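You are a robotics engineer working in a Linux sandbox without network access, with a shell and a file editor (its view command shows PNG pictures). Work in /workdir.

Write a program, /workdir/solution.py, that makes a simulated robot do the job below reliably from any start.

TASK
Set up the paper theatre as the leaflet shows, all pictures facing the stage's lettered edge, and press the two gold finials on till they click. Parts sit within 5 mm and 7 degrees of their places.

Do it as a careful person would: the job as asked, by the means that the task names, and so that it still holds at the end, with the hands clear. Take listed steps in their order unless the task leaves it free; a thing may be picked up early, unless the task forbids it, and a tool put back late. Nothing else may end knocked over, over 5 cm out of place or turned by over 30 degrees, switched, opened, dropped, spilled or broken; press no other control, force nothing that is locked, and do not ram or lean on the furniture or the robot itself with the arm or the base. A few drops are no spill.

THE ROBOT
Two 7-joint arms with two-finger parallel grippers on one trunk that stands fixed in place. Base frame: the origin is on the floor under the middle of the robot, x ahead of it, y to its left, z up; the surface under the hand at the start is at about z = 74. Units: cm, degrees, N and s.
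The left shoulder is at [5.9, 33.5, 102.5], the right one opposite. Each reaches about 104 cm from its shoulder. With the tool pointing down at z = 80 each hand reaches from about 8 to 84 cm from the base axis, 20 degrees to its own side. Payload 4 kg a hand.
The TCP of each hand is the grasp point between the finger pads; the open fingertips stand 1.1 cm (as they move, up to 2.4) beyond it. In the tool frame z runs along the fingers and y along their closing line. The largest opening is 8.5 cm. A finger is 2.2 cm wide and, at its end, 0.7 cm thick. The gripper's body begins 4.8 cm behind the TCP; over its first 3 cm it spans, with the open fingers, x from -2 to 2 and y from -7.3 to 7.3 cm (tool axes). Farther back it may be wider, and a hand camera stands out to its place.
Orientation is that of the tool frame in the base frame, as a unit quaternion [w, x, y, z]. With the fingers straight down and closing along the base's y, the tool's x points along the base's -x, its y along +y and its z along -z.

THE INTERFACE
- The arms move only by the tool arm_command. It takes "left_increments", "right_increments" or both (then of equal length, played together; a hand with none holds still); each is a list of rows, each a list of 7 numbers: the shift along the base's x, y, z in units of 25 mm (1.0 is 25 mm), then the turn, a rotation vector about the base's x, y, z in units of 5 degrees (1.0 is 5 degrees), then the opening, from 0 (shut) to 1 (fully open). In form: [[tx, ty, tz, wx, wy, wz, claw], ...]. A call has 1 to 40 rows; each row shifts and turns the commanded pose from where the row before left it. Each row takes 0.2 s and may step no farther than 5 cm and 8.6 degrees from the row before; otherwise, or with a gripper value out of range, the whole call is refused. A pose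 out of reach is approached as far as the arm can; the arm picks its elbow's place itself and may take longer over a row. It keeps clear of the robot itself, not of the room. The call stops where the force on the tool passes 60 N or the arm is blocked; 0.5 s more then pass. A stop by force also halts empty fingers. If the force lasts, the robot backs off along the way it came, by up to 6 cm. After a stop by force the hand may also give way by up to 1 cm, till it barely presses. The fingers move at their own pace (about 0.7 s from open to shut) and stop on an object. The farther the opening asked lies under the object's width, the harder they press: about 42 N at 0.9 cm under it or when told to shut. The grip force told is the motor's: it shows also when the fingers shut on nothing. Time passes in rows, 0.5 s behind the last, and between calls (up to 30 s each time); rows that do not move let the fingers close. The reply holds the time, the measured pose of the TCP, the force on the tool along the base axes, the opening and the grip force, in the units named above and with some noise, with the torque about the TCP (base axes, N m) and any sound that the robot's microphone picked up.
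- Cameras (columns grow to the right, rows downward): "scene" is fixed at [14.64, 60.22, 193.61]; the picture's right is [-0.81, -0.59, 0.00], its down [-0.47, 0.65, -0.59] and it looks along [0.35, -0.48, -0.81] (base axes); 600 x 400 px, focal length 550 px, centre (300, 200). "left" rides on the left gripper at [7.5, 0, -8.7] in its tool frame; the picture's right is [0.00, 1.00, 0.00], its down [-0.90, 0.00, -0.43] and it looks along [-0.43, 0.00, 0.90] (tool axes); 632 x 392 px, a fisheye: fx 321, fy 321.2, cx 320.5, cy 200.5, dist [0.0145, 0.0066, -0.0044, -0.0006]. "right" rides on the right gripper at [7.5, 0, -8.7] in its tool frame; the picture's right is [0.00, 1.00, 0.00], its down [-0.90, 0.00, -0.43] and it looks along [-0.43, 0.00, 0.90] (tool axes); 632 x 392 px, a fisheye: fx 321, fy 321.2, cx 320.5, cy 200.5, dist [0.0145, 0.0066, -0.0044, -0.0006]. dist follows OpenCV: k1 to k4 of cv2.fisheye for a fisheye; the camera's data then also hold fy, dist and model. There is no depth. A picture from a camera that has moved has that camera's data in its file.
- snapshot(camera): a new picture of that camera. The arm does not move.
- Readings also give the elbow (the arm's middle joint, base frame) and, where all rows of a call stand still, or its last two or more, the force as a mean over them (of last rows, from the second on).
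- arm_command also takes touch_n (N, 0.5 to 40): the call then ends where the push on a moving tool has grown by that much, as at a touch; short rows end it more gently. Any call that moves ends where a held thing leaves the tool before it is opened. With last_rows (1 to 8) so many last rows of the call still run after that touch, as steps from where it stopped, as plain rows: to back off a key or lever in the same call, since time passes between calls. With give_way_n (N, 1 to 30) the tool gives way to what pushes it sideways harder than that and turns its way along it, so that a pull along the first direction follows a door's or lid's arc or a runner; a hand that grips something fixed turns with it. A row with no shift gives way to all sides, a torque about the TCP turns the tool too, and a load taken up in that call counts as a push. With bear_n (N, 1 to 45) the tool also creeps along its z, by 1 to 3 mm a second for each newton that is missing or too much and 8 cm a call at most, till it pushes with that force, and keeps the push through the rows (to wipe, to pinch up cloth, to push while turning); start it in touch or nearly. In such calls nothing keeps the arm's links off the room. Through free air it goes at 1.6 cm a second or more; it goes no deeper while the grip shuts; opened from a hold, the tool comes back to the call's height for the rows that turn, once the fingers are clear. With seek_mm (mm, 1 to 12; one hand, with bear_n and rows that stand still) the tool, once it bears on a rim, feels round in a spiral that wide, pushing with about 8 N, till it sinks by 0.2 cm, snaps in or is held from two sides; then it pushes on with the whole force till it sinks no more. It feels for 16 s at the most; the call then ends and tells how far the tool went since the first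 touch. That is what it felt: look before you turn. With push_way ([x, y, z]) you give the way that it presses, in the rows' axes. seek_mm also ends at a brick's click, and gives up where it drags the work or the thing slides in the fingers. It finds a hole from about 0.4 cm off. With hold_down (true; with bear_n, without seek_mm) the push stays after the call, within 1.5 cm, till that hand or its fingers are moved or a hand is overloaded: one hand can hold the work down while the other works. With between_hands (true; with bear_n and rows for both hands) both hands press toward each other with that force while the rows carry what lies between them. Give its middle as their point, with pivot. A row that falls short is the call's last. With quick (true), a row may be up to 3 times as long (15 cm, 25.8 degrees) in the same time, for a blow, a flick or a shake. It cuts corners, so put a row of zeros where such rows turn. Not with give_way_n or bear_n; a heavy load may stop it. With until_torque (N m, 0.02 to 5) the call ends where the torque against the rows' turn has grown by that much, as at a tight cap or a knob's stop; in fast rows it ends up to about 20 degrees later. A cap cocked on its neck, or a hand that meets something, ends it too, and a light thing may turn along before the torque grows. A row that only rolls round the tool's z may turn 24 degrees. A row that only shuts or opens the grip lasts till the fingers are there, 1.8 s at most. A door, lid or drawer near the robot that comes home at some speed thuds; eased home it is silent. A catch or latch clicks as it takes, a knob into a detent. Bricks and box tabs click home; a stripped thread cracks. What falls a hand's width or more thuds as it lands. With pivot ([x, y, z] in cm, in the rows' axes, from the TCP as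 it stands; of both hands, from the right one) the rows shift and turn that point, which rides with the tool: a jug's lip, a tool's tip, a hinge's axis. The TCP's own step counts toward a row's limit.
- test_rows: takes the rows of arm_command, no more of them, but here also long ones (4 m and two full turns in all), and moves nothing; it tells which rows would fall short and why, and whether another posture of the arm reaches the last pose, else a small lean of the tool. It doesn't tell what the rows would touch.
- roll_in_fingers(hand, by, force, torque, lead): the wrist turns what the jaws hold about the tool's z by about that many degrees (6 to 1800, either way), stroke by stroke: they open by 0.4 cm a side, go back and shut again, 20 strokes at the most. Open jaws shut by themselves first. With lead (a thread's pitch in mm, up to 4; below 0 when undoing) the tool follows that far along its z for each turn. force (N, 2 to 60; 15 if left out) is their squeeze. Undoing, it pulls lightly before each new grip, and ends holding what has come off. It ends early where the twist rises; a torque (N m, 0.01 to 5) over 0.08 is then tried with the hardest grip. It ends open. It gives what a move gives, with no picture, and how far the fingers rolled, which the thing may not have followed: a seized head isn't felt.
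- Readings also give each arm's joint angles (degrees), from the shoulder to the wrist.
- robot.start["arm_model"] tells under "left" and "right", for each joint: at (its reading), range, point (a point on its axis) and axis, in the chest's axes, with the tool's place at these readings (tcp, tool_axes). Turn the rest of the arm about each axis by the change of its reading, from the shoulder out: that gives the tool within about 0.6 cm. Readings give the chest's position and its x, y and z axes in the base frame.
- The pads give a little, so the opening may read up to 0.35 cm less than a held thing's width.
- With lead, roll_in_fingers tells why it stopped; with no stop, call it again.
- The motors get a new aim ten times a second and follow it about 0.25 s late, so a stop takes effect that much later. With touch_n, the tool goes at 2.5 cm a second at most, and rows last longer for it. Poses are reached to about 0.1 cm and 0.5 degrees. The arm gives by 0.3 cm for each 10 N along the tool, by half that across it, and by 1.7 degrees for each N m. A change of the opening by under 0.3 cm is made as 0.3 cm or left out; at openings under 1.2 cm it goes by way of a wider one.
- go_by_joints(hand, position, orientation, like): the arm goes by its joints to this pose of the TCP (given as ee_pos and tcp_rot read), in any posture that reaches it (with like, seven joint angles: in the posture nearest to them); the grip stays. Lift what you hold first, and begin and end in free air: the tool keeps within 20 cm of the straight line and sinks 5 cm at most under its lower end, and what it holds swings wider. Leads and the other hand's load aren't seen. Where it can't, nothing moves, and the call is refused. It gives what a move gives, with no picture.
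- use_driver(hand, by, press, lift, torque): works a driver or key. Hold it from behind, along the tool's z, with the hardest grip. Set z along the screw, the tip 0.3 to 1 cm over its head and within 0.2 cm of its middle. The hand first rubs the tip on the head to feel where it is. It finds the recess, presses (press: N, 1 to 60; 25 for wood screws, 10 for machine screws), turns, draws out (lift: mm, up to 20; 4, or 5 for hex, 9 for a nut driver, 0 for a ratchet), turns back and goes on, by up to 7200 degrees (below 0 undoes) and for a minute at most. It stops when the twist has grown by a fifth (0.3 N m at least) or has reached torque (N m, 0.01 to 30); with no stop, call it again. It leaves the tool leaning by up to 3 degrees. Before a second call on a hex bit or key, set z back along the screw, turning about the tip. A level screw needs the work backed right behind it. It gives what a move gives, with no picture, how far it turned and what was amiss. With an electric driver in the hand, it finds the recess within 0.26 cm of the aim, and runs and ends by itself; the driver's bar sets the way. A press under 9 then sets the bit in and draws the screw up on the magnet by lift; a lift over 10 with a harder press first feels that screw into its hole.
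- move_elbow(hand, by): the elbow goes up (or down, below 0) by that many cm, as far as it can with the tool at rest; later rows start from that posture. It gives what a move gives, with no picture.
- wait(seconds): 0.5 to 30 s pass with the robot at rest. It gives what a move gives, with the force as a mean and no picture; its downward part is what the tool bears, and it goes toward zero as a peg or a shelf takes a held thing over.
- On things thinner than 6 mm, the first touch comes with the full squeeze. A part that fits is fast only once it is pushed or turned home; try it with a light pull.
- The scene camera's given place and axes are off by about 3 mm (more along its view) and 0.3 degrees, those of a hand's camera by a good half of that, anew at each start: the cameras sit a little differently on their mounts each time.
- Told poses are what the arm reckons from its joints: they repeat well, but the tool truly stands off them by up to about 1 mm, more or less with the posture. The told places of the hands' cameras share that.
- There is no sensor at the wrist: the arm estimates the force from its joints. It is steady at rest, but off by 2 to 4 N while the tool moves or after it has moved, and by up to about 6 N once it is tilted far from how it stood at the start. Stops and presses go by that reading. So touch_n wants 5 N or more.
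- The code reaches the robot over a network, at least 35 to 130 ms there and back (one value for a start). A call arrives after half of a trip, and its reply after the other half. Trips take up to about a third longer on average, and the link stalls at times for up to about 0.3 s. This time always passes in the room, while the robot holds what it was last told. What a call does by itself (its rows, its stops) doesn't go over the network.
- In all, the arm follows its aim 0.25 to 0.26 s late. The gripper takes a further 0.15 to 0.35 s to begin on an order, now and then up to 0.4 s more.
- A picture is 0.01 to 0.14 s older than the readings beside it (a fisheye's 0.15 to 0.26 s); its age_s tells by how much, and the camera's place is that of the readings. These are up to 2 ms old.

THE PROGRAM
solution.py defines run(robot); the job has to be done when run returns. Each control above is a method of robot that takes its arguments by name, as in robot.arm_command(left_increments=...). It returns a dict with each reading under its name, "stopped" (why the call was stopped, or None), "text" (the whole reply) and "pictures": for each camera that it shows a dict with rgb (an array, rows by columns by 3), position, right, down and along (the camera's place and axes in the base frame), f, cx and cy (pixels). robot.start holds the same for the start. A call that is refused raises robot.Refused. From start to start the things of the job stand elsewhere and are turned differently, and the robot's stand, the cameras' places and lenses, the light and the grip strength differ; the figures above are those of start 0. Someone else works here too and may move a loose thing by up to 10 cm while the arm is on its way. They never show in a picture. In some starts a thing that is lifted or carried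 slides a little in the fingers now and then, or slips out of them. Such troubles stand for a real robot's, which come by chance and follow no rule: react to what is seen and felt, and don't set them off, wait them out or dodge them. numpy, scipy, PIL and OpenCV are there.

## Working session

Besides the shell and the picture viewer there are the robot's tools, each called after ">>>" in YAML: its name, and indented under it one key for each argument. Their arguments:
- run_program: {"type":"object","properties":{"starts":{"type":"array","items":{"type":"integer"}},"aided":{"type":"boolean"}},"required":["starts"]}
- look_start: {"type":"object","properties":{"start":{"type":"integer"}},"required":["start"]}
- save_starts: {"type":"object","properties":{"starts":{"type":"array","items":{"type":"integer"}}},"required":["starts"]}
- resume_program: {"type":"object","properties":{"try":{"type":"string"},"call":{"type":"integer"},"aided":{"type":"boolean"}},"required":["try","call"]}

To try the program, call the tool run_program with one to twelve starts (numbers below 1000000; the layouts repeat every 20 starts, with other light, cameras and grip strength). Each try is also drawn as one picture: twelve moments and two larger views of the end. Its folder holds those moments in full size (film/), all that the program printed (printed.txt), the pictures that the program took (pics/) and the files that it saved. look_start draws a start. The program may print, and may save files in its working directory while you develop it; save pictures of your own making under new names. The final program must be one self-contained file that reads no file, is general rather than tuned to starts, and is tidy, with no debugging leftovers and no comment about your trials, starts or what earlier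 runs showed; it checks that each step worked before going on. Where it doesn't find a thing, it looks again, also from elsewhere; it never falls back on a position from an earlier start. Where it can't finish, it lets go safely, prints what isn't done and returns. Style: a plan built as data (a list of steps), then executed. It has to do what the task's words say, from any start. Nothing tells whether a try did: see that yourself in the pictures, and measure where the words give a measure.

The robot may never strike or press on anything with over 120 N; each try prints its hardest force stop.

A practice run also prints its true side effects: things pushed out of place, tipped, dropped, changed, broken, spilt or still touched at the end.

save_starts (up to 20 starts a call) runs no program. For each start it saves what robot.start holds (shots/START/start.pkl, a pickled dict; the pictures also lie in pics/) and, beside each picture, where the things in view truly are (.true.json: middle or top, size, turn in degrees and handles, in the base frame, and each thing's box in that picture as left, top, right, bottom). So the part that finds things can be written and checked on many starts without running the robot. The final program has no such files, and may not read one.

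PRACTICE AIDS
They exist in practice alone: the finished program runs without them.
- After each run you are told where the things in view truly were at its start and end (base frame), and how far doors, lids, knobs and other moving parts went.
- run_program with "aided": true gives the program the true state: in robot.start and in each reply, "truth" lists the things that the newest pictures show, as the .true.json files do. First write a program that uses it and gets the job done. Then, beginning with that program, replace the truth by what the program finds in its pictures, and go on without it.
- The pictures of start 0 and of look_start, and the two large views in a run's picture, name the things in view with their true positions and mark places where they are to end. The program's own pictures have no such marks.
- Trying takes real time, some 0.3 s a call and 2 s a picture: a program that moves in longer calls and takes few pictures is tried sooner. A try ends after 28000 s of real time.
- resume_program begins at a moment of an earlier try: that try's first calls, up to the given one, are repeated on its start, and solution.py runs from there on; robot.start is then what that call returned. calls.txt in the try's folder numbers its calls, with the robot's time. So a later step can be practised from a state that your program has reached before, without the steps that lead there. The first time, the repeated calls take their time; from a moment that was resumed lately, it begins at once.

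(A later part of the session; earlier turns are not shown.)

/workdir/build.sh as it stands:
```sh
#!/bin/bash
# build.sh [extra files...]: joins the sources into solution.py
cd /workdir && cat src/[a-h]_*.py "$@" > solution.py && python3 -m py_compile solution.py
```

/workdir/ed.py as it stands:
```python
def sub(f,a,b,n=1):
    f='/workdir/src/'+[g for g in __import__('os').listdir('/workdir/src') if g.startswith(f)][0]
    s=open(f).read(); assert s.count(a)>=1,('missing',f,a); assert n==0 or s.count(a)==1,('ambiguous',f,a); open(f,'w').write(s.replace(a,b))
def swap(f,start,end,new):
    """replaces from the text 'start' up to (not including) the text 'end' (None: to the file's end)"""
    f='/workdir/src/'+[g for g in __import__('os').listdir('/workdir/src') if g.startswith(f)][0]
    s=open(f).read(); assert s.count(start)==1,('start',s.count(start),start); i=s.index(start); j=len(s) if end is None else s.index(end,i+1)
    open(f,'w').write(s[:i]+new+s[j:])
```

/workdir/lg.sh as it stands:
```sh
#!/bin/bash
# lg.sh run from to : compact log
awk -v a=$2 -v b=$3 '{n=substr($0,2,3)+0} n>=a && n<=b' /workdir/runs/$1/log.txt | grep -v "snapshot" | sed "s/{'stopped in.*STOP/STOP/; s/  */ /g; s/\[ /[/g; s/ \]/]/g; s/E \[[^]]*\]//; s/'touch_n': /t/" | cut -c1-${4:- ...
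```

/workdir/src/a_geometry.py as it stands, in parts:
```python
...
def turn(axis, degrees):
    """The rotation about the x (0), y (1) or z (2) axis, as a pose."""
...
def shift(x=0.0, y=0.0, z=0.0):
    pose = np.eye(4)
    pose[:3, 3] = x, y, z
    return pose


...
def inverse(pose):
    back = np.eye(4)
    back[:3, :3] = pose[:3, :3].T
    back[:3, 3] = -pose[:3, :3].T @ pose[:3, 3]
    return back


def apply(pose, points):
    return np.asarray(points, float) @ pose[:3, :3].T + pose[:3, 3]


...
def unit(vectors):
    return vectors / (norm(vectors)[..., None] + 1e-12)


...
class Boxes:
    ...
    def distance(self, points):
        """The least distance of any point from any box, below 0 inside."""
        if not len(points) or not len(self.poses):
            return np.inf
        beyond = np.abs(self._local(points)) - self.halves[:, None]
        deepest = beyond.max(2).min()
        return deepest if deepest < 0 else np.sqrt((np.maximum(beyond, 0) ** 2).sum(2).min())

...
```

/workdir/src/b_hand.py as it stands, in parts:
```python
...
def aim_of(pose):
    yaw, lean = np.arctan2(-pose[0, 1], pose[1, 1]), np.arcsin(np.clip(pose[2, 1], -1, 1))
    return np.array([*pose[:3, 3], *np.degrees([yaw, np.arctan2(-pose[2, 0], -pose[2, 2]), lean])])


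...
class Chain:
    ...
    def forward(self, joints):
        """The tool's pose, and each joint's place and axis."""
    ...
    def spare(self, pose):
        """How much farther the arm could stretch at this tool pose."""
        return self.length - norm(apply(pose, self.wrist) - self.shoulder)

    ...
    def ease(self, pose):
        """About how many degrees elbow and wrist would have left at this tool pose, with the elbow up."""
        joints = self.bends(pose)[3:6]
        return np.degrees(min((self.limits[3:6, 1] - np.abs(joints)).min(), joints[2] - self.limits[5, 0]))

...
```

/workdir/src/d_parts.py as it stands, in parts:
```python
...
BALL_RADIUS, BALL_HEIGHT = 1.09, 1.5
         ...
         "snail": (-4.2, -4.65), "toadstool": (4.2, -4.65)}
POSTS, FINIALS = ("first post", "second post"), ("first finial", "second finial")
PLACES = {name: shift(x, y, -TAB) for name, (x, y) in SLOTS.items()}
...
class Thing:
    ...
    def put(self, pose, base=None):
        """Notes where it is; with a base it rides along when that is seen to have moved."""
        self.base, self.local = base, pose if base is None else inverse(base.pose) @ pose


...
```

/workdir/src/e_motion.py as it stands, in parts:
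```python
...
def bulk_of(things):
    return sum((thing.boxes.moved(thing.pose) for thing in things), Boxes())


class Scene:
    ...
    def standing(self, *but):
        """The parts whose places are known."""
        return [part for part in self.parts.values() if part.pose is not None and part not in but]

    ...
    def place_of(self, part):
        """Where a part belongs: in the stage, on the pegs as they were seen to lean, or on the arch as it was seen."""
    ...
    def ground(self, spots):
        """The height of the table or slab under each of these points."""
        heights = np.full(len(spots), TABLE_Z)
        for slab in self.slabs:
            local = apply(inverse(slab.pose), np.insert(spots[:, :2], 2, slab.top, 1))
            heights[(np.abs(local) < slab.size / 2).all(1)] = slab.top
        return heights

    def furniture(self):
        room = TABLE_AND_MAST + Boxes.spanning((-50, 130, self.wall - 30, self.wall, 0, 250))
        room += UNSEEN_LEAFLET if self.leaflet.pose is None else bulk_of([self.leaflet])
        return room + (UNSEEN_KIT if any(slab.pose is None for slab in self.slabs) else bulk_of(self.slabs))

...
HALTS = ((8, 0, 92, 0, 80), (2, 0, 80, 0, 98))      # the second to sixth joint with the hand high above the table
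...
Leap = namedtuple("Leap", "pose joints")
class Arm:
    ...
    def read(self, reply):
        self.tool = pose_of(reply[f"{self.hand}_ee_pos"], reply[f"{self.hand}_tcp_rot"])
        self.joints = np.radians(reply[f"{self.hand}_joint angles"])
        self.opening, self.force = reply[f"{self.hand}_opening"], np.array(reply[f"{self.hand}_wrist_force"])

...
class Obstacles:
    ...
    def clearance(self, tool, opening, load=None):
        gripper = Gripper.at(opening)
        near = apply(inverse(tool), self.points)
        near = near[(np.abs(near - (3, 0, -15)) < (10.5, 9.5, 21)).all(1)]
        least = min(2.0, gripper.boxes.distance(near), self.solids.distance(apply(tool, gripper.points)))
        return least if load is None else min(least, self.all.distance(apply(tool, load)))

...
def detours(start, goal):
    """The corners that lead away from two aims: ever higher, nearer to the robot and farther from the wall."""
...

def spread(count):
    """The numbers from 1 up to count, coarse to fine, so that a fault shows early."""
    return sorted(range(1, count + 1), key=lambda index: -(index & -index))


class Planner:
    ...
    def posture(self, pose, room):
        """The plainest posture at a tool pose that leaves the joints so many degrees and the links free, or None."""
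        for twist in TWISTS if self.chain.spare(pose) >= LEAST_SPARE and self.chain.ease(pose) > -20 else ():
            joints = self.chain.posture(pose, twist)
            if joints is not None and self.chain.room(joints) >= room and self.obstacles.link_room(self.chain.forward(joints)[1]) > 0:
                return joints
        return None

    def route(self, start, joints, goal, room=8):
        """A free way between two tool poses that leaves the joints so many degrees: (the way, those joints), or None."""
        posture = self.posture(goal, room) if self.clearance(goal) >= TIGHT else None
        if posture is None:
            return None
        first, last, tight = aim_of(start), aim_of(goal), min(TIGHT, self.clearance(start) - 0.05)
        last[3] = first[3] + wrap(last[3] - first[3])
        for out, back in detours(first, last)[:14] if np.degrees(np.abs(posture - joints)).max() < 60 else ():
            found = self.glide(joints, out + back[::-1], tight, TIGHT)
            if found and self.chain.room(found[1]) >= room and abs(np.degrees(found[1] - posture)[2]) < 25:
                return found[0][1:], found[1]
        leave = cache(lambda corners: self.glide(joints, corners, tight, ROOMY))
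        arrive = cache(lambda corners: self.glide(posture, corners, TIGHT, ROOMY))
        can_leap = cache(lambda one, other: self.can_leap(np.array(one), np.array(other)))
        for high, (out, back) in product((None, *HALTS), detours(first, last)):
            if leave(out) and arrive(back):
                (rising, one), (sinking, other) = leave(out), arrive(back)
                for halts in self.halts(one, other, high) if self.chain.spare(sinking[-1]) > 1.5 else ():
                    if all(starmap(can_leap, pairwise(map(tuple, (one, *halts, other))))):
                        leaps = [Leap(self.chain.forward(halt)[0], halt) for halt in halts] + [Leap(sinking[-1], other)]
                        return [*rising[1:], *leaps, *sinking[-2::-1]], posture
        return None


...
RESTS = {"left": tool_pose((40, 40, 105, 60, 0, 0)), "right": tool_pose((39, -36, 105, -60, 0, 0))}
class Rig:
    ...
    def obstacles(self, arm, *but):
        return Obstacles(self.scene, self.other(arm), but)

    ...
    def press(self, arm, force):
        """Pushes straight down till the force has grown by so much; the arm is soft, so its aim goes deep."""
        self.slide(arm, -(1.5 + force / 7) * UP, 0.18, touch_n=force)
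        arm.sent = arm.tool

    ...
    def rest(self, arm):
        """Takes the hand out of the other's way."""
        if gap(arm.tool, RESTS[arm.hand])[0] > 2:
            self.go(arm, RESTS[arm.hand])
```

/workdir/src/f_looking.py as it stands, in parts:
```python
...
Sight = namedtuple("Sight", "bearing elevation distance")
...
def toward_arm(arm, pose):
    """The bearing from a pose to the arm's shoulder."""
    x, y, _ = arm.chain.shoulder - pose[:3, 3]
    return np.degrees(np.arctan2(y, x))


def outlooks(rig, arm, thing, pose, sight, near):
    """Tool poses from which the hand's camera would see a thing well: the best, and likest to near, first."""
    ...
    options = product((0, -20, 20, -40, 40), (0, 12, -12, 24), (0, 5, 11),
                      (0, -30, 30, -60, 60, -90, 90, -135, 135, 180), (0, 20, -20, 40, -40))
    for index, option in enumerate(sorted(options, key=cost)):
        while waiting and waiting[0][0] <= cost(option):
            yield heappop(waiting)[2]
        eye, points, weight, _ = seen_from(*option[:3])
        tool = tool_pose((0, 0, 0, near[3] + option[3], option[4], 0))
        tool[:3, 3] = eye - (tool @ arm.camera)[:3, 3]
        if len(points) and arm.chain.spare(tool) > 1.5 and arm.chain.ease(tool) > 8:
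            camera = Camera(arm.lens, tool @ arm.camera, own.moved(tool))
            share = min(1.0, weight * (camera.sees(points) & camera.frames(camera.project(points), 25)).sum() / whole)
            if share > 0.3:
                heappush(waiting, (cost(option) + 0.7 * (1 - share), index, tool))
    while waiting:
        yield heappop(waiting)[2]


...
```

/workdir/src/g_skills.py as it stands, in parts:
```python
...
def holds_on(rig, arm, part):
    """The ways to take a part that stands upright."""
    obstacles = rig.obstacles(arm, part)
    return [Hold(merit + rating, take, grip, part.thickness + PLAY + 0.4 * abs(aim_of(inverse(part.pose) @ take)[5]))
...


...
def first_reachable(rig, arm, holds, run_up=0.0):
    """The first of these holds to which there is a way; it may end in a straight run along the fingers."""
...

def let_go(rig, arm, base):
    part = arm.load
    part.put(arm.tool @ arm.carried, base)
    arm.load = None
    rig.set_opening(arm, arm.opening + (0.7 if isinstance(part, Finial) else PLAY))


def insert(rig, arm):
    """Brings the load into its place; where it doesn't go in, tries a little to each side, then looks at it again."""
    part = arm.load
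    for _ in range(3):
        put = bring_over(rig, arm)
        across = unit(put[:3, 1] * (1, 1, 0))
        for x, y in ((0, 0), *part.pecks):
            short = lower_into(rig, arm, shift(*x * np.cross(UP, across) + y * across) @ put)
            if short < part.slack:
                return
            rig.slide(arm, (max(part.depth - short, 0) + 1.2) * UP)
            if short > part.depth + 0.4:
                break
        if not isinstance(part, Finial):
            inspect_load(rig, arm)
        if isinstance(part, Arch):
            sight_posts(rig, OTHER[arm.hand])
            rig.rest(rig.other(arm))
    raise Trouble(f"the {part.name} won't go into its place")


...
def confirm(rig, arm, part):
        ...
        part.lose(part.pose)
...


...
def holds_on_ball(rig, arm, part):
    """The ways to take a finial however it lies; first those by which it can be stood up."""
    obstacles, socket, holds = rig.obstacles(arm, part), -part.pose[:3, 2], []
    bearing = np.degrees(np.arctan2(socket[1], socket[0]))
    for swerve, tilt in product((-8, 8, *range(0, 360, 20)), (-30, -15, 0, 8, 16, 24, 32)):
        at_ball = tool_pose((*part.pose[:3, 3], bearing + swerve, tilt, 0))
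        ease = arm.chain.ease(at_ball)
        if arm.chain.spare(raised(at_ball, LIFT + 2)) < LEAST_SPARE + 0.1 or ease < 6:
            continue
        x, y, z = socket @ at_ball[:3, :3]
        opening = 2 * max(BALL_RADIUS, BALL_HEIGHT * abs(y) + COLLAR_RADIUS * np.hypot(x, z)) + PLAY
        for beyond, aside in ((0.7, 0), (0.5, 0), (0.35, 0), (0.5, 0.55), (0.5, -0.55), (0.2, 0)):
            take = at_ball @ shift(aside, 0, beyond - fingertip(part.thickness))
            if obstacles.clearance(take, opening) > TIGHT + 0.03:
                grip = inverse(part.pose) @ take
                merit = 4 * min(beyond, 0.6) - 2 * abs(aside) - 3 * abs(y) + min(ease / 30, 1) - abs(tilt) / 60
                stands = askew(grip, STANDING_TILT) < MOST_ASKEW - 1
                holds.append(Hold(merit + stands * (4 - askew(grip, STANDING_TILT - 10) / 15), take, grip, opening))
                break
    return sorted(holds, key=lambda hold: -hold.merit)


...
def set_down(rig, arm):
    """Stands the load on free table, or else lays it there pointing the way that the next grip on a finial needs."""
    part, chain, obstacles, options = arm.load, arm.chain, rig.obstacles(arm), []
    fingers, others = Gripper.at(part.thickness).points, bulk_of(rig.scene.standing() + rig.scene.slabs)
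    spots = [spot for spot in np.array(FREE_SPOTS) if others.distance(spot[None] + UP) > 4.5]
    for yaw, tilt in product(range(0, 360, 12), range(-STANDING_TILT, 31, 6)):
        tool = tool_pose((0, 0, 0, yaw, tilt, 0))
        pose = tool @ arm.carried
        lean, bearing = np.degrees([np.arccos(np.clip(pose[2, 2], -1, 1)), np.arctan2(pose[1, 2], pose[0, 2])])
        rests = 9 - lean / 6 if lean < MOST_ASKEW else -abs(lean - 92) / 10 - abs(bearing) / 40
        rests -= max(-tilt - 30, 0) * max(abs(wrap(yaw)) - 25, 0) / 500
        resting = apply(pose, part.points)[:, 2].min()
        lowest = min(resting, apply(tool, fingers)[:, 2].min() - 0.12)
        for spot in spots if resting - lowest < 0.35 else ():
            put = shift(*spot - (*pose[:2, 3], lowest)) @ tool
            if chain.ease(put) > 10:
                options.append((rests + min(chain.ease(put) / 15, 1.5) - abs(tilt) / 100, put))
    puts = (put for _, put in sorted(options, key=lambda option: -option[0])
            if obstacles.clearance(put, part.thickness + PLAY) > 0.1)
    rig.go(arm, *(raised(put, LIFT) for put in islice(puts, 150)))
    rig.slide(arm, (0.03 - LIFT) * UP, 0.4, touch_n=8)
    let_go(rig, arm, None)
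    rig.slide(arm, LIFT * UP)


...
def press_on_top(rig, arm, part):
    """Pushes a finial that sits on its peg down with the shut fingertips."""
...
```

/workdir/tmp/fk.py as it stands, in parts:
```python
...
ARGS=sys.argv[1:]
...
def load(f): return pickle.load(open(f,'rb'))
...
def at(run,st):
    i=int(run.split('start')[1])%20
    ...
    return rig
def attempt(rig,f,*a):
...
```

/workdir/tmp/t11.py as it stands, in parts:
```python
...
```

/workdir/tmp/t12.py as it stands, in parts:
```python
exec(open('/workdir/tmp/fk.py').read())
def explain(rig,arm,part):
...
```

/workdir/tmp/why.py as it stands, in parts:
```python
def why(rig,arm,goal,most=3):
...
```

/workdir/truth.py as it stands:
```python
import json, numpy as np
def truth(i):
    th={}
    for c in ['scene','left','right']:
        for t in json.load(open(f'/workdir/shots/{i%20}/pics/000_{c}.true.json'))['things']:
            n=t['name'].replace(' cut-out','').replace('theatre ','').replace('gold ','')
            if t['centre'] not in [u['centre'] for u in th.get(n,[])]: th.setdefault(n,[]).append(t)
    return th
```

```bash
cd /workdir; cat > tmp/t13.py <<'E'
"""fuzz: finial grips"""
exec(open('/workdir/tmp/fk.py').read())
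rs=np.random.RandomState(int(ARGS[0])); bad=[];n=0
for run in ARGS[1:]:
    f=sorted(glob.glob(f'/workdir/runs/{run}/step16*'))[0]; rig=at(run,load(f)); sc=rig.scene
    for a in rig.arms.values():
        a.load=None; a.tool=RESTS[a.hand]; a.joints=a.chain.posture(a.tool,0)
    a=rig.arms['right']; part=sc.parts['first finial']; sc.parts['second finial'].put(None); k=0
    homes=[np.array(t['centre']) for i in range(20) for t in truth(i).get('finial',[])]
    while k<40:
        p=homes[rs.randint(len(homes))]+np.append(unit(rs.randn(2))*rs.uniform(0,10),0); p[2]=sc.ground(p[None])[0]+BALL_RADIUS
        pose=shift(*p)@turn(2,rs.uniform(0,360))@turn(1,96)
        part.put(None); pts=apply(pose,part.points); pts=pts[pts[:,2]>p[2]-0.7]
        if (sc.furniture()+bulk_of(sc.standing())).distance(pts)<0.02: continue
        k+=1; n+=1; part.put(pose); H=holds_on_ball(rig,a,part); h=first_reachable(rig,a,H[:30])
        if h is None:
            loc=apply(inverse(sc.boards[1].pose),p); ls=apply(inverse(sc.stage.pose),p)
            print(run,'wall',sc.wall,p,'board',loc,'stage',ls,'holds',len(H),flush=True); bad.append((run,pose))
print(len(bad),n); pickle.dump(bad,open(f'/workdir/tmp/badfin{ARGS[0]}.pkl','wb'))
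E
python3 - <<'E'
from truth import truth
print(truth(0).keys())
print([[round(c) for c in t['centre'][:2]] for i in range(20) for k,v in truth(i).items() if 'finial' in k for t in v])
E
export OMP_NUM_THREADS=1; (timeout 550 python3 tmp/t13.py 1 026_start127 026_start120 026_start126 026_start128 > tmp/o1.txt 2>&1 &) ; timeout 550 python3 tmp/t13.py 2 026_start130 026_start132 026_start133 026_start134 2>&1 | tail -30; sleep 5; cat tmp/o1.txt
```

```text
dict_keys(['stage', 'sky backdrop', 'apple tree', 'cottage', 'fir tree', 'pink flower', 'sunflower', 'tulip', 'toadstool', 'snail', 'post', 'arch', 'finial', 'slotted scenery board'])
[[78, -32], [66, -53], [51, -26], [72, -19], [50, -37], [65, -25], [51, -22], [57, -35], [52, -40], [62, -22], [72, -28], [61, -35], [59, -21], [66, -46], [74, -47], [53, -26], [50, -46], [60, -18], [70, -24], [50, -28], [75, -32], [55, -31], [69, -19], [62, -22], [60, -32], [71, -27], [60, -17], [65, -28], [59, -29], [87, -35], [79, -38], [52, -37], [64, -23], [49, -25], [66, -24], [67, -44], [47, -29], [56, -30], [56, -29], [67, -38]]
026_start130 wall -62.0 [59.9 -9.8 78.1] board [-24.   -3.5   2.5] stage [-0.4 -7.2  1.1] holds 3
026_start132 wall -60.0 [ 93.5 -30.1  75.1] board [-12.   28.6  -0.5] stage [ 32.1 -34.3  -1.9] holds 0
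026_start133 wall -60.5 [60.5 -9.3 78.1] board [-25.3  -1.4   2.5] stage [-6.  -8.7  1.1] holds 6
026_start134 wall -58.0 [ 95.8 -40.3  75.1] board [ 6.9 32.7 -0.5] stage [44.3 31.5 -1.9] holds 0
4 160
026_start127 wall -60.5 [ 68.8 -13.2  78.1] board [-19.2   3.4   2.5] stage [10.5  6.8  1.1] holds 0
026_start128 wall -61.0 [ 95.8 -34.   75.1] board [-3.2 33.4 -0.5] stage [ 39.3 -24.4  -1.9] holds 0
026_start128 wall -61.0 [ 63.9 -20.6  75.1] board [-14.1   0.6  -0.5] stage [  5.3 -17.7  -1.9] holds 0
```

```bash
cd /workdir; cat > tmp/t14.py <<'E'
exec(open('/workdir/tmp/fk.py').read())
import lib
run='026_start127'
for c in (347,362):
    rig=at(run,load(f'/workdir/runs/{run}/s{c:04d}.pkl')['state']); a=rig.arms['right']; part=rig.scene.parts['second finial']
    part.put(load(f'/workdir/runs/{run}/s0410.pkl')['state']['things']['second finial'][1]); print(part.pose[:3,2:].T, apply(inverse(rig.scene.boards[1].pose),part.pose[:3,3]))
    for d in (0,0.05,0.1):
        part.put(shift(y=0.05*(d>0))@part.pose)
        H=holds_on_ball(rig,a,part); print(len(H),[aim_of(h.take)[3:5].round() for h in H[:5]]); h=first_reachable(rig,a,H); print(h and aim_of(h.take))
    a.opening=H[0].opening; why(rig,a,H[0].take,2)
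run='026_start126'
rig=at(run,load(f'/workdir/runs/{run}/step17_c0487.pkl')); a=rig.arms['right']; rig.rest(rig.arms['left']); part=rig.scene.parts['second finial']
ob=rig.obstacles(a)
for sw in (0,35):
    T=list(islice(outlooks(rig,a,part,part.pose,Sight(toward_arm(a,part.pose)+sw,52,20),a.tool),200)); print(len(T))
    T=[t for t in T if all(ob.clearance(t,o)>1 for o in (8.5,2))]; print(len(T))
    for t in T[:25:8]: why(rig,a,t,1)
E
python3 tmp/t14.py 2>&1 | cut -c1-200
```

```text
[[ -0.78  -0.21  -0.59]
 [ 74.27 -46.52  75.08]] [14.15  8.91 -0.52]
2 [array([95.,  0.]), array([-85.,   0.])]
[ 74.32 -47.07  76.98  95.16   0.     0.  ]
0 []
None
1 [array([95.,  8.])]
[ 74.34 -47.23  76.88  95.16   8.     0.  ]
from [ 73.92 -51.03  80.78  -0.    -0.11   0.34] J [ -15.   70.    2.   30.   -2.   80. -164.] clear 2.0 link 1.9 to [ 74.34 -47.23  76.88  95.16   8.     0.  ] clear 0.24 spare 2.2
  twist 0 (array([-15.,  74.,   0.,  28.,  -8.,  81., -68.]), 36, np.float64(1.5))
  twist -15 (array([-18.,  75., -15.,  28.,   7.,  81., -72.]), 36, np.float64(1.5))
   lllbsbYsbYsbYYsYYsbYYbsbYYbYsYbYbYsYbbYxbxbx 
[[ -0.78  -0.21  -0.59]
 [ 74.27 -46.52  75.08]] [14.1   8.87 -0.52]
0 []
None
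0 []
None
0 []
None
Traceback (most recent call last):
  File "/workdir/tmp/t14.py", line 10, in <module>
    a.opening=H[0].opening; why(rig,a,H[0].take,2)
              ~^^^
IndexError: list index out of range
```

```bash
cd /workdir; cat > tmp/e.py <<'E'
from ed import *
sub('g','product((-8, 8, *range(0, 360, 20)), (-30,','product(range(0, 360, 10), (-30,')
sub('g','(0.5, 0.55), (0.5, -0.55), (0.2, 0)):','(0.5, 0.55), (0.5, -0.55), (0.2, 0), (0.5, 0.8), (0.5, -0.8)):')
sub('g','''        insert(rig, arm)
        rig.press(arm, 24)
        let_go(rig, arm, rig.scene.stage)
    confirm(rig, arm, part)
    if rig.clicks == part.clicks_before:
        press_on_top(rig, arm, part)
        confirm(rig, arm, part)
    if rig.clicks == part.clicks_before:
''','''        insert(rig, arm)
        for force in (19, 26):
            if rig.clicks == part.clicks_before:
                rig.press(arm, force)
        let_go(rig, arm, rig.scene.stage)
    if rig.clicks == part.clicks_before:
        confirm(rig, arm, part)
        press_on_top(rig, arm, part)
    if rig.clicks == part.clicks_before:
''')
E
PYTHONPATH=$PYTHONPATH:/workdir python3 tmp/e.py; sed -i 's/    a.opening=H\[0\].opening; why.*//' tmp/t14.py; python3 tmp/t14.py 2>&1 | cut -c1-200
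```

```text
[[ -0.78  -0.21  -0.59]
 [ 74.27 -46.52  75.08]] [14.15  8.91 -0.52]
13 [array([85.,  0.]), array([-95.,   0.]), array([95.,  0.]), array([-85.,   0.]), array([-95.,   8.])]
[ 74.22 -47.07  76.98  85.16   0.     0.  ]
11 [array([85.,  0.]), array([-95.,   0.]), array([95.,  0.]), array([-85.,   0.]), array([-95.,   8.])]
[ 74.22 -47.02  76.98  85.16   0.     0.  ]
12 [array([85.,  8.]), array([95.,  8.]), array([85.,  0.]), array([-95.,   0.]), array([95.,  0.])]
[ 74.2  -47.23  76.88  85.16   8.     0.  ]
[[ -0.78  -0.21  -0.59]
 [ 74.27 -46.52  75.08]] [14.1   8.87 -0.52]
11 [array([85.,  0.]), array([-95.,   0.]), array([95.,  0.]), array([-85.,   0.]), array([-95.,   8.])]
[ 74.22 -47.07  76.98  85.16   0.     0.  ]
10 [array([85.,  0.]), array([-95.,   0.]), array([95.,  0.]), array([-85.,   0.]), array([-95.,   8.])]
[ 74.2  -47.27  76.98  85.16   0.     0.  ]
10 [array([85.,  0.]), array([-95.,   0.]), array([95.,  0.]), array([-85.,   0.]), array([-95.,   8.])]
[ 74.2  -47.22  76.98  85.16   0.     0.  ]
0
0
0
0
```

```bash
cd /workdir; cat > tmp/e.py <<'E'
from ed import *
sub('g','''def let_go(rig, arm, base):
    part = arm.load
    part.put(arm.tool @ arm.carried, base)
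    arm.load = None
''','''def let_go(rig, arm, base=None):
    """Leaves the load lying loose, or in its place in the stage."""
    part, arm.load = arm.load, None
    part.put(arm.tool @ arm.carried if base is None else rig.scene.place_of(part), base)
''')
sub('g','''    let_go(rig, arm, None)
    rig.slide''','''    let_go(rig, arm)
    rig.slide''')
sub('h','let_go(rig, arm, None)','let_go(rig, arm)')
E
PYTHONPATH=$PYTHONPATH:/workdir python3 tmp/e.py; ./lg.sh 026_start133 230 237 150; cat > tmp/t15.py <<'E'
exec(open('/workdir/tmp/fk.py').read())
for run,f,name in (('026_start131','step09_c0149.pkl','pink flower'),('026_start121','step09_c0220.pkl','pink flower'),('026_start133','step12_c0234.pkl','first post')):
    rig=at(run,load(f'/workdir/runs/{run}/{f}')); a=rig.arms['right']; part=rig.scene.parts[name]
    attempt(rig,set_part,'right',name)
    if name=='first post' and part.base is not rig.scene.stage:
        H=sorted(holds_on(rig,a,part),key=lambda h:-h.merit); print(len(H)); why(rig,a,H[0].take,2)
E
python3 tmp/t15.py 2>&1 | cut -c1-200
```

```text
[230 507] arm_ r 5 [61.49 -4.86 88.05 10.7 -10.24 0.15] F [1.6 0. 1.6] op 1.48 0.1  
[231 509] go_b r 0 J [7. 63. -30. 38. 26. 84. 166.] [71.2 -15.62 88.01 10.67 -0.21 0.25] F [0.7 0. 0.1] op 1.48 0.0  
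[232 510] arm_ r 3 [71.15 -15.65 86.1 10.55 0.09 -0.24] F [1.3 0.7 0.3] op 1.48 0.1  
[234 512] fit track slab share 0.76 n 530 moved [-0.01 -0. 0.] [0. 0. 0.05] at [64.73 0.45 77.] 10.5 
[234 512] fit measure snail share 0.79 n 75 moved [-0.03 -0.04 0.14] [-1.2 -0.25 0.01] at [61.43 -4.93 75.94] 10.5 [(234, [61.5, -4.9, 78.5], 11.0, 0)
[234 512] STEP 12 set_part right first post cpu 46
[235 513] arm_ r 1 [71.16 -15.65 86.09 10.67 0.09 -0.24] F [1.1 0.8 0.4] op 2.6 0.1  
[235 513] TROUBLE the right hand finds no grip for the first post
[236 524] go_b r 0 J [16. 21. -2. 82. 3. 72. 161.] [51.93 -18.99 104.01 0.34 5.16 -0.13] F [2. -0.9 -0.2] op 2.6 0.0  
[237 525] arm_ r 1 [51.94 -18.99 103.99 -0.12 5.04 -0.11] F [2. -0.3 0.1] op 8.51 0.1  
     seize right [ 64.8 -21.3  83.9 -89.4 -10.    0. ] pinch 0 merit 4.9 grip [  0.5   0.    9.5  -0.  -10.    0. ]
     OK robot 28 cpu 3
     seize right [ 62.3 -27.9  83.9 -86.7   0.    0. ] pinch 0 merit 5.3 grip [-0.   0.   9.5 -0.   0.   0. ]
     OK robot 33 cpu 3
     TROUBLE the right hand finds no grip for the first post robot 2 cpu 7 ['set_part', 'take', 'best_hold']
12
from [ 71.2 -15.7  86.1  10.7   0.1  -0.2] J [  6.  63. -30.  40.  27.  81. 165.] clear 2.0 link 20.9 to [ 64.7 -35.3  89.9 -51.9   0.    0. ] clear 0.61 spare 11.7
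  twist 0 (array([ -2.,  45.,   0.,  67.,  -0.,  68., 130.]), 45, np.float64(17.7))
  twist -15 (array([-10.,  46., -15.,  67.,  11.,  69., 123.]), 48, np.float64(14.4))
   lllblbblbbobbboboobbobobooboxobooxxoooxxoxxx 
```

```bash
cd /workdir; cat > tmp/e.py <<'E'
from ed import *
sub('e','''        for high, (out, back) in product((None, *HALTS), detours(first, last)):
            if leave(out) and arrive(back):
                (rising, one), (sinking, other) = leave(out), arrive(back)
                for halts in self.halts(one, other, high) if self.chain.spare(sinking[-1]) > 1.5 else ():
                    if all(starmap(can_leap, pairwise(map(tuple, (one, *halts, other))))):
                        leaps = [Leap(self.chain.forward(halt)[0], halt) for halt in halts] + [Leap(sinking[-1], other)]
                        return [*rising[1:], *leaps, *sinking[-2::-1]], posture
        return None
''','''        for high in (None, *HALTS):
            for (rising, one), (sinking, other) in free_legs(detours(first, last), leave, arrive):
                for halts in self.halts(one, other, high) if self.chain.spare(sinking[-1]) > 1.5 else ():
                    if all(starmap(can_leap, pairwise(map(tuple, (one, *halts, other))))):
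                        leaps = [Leap(self.chain.forward(halt)[0], halt) for halt in halts] + [Leap(sinking[-1], other)]
                        return [*rising[1:], *leaps, *sinking[-2::-1]], posture
        return None
''')
sub('e','''def spread(count):''','''def free_legs(pairs, leave, arrive):
    """The glides away from a start and a goal: first as the detours pair them, then the highest of each with each."""
    yield from ((leave(out), arrive(back)) for out, back in pairs if leave(out) and arrive(back))
    yield from product(*(map(glide, sorted(filter(glide, dict.fromkeys(legs)), key=lambda leg: -leg[-1][2])[:5])
                         for glide, legs in zip((leave, arrive), zip(*pairs))))


def spread(count):''')
sub('f','arm.chain.ease(tool) > 8:','arm.chain.ease(tool) > 13:')
E
PYTHONPATH=$PYTHONPATH:/workdir python3 tmp/e.py; python3 tmp/t15.py 2>&1 | cut -c1-200; export OMP_NUM_THREADS=1; (timeout 500 python3 tmp/t11.py 1 024_start120 024_start121 024_start122 > tmp/o1.txt 2>&1 &); timeout 500 python3 tmp/t11.py 2 024_start123 024_start124 024_start125 | cut -c1-170; sleep 10; cut -c1-170 tmp/o1.txt
```

```text
     seize right [ 64.8 -21.3  83.9 -89.4 -10.    0. ] pinch 0 merit 4.9 grip [  0.5   0.    9.5  -0.  -10.    0. ]
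     OK robot 28 cpu 2
     seize right [ 62.3 -27.9  83.9 -86.7   0.    0. ] pinch 0 merit 5.3 grip [-0.   0.   9.5 -0.   0.   0. ]
     OK robot 33 cpu 3
     seize right [ 64.7 -34.9  89.8 -91.9  30.    0. ] pinch 0 merit 5.7 grip [-0.3  0.  15.4 -0.  30.   0. ]
     OK robot 36 cpu 3
0 75 0.1416772747039795 1.5444025993347168
024_start121 right 1.5 from [ 48.2 -33.   87.4  96.9  42.8   0. ] J [-25.  42.   0.  96. -37.  72. -36.] clear 0.91 link 0.1 to [ 39. -36. 105. -60.   0.   0.] clear 2.0 
   llloloolooloooloolooloooloooloooo 
1 75 0.11472553888956706 1.7194204330444336
```

```bash
cd /workdir; ./build.sh src/z_debug.py
```

```text
(no output)
```

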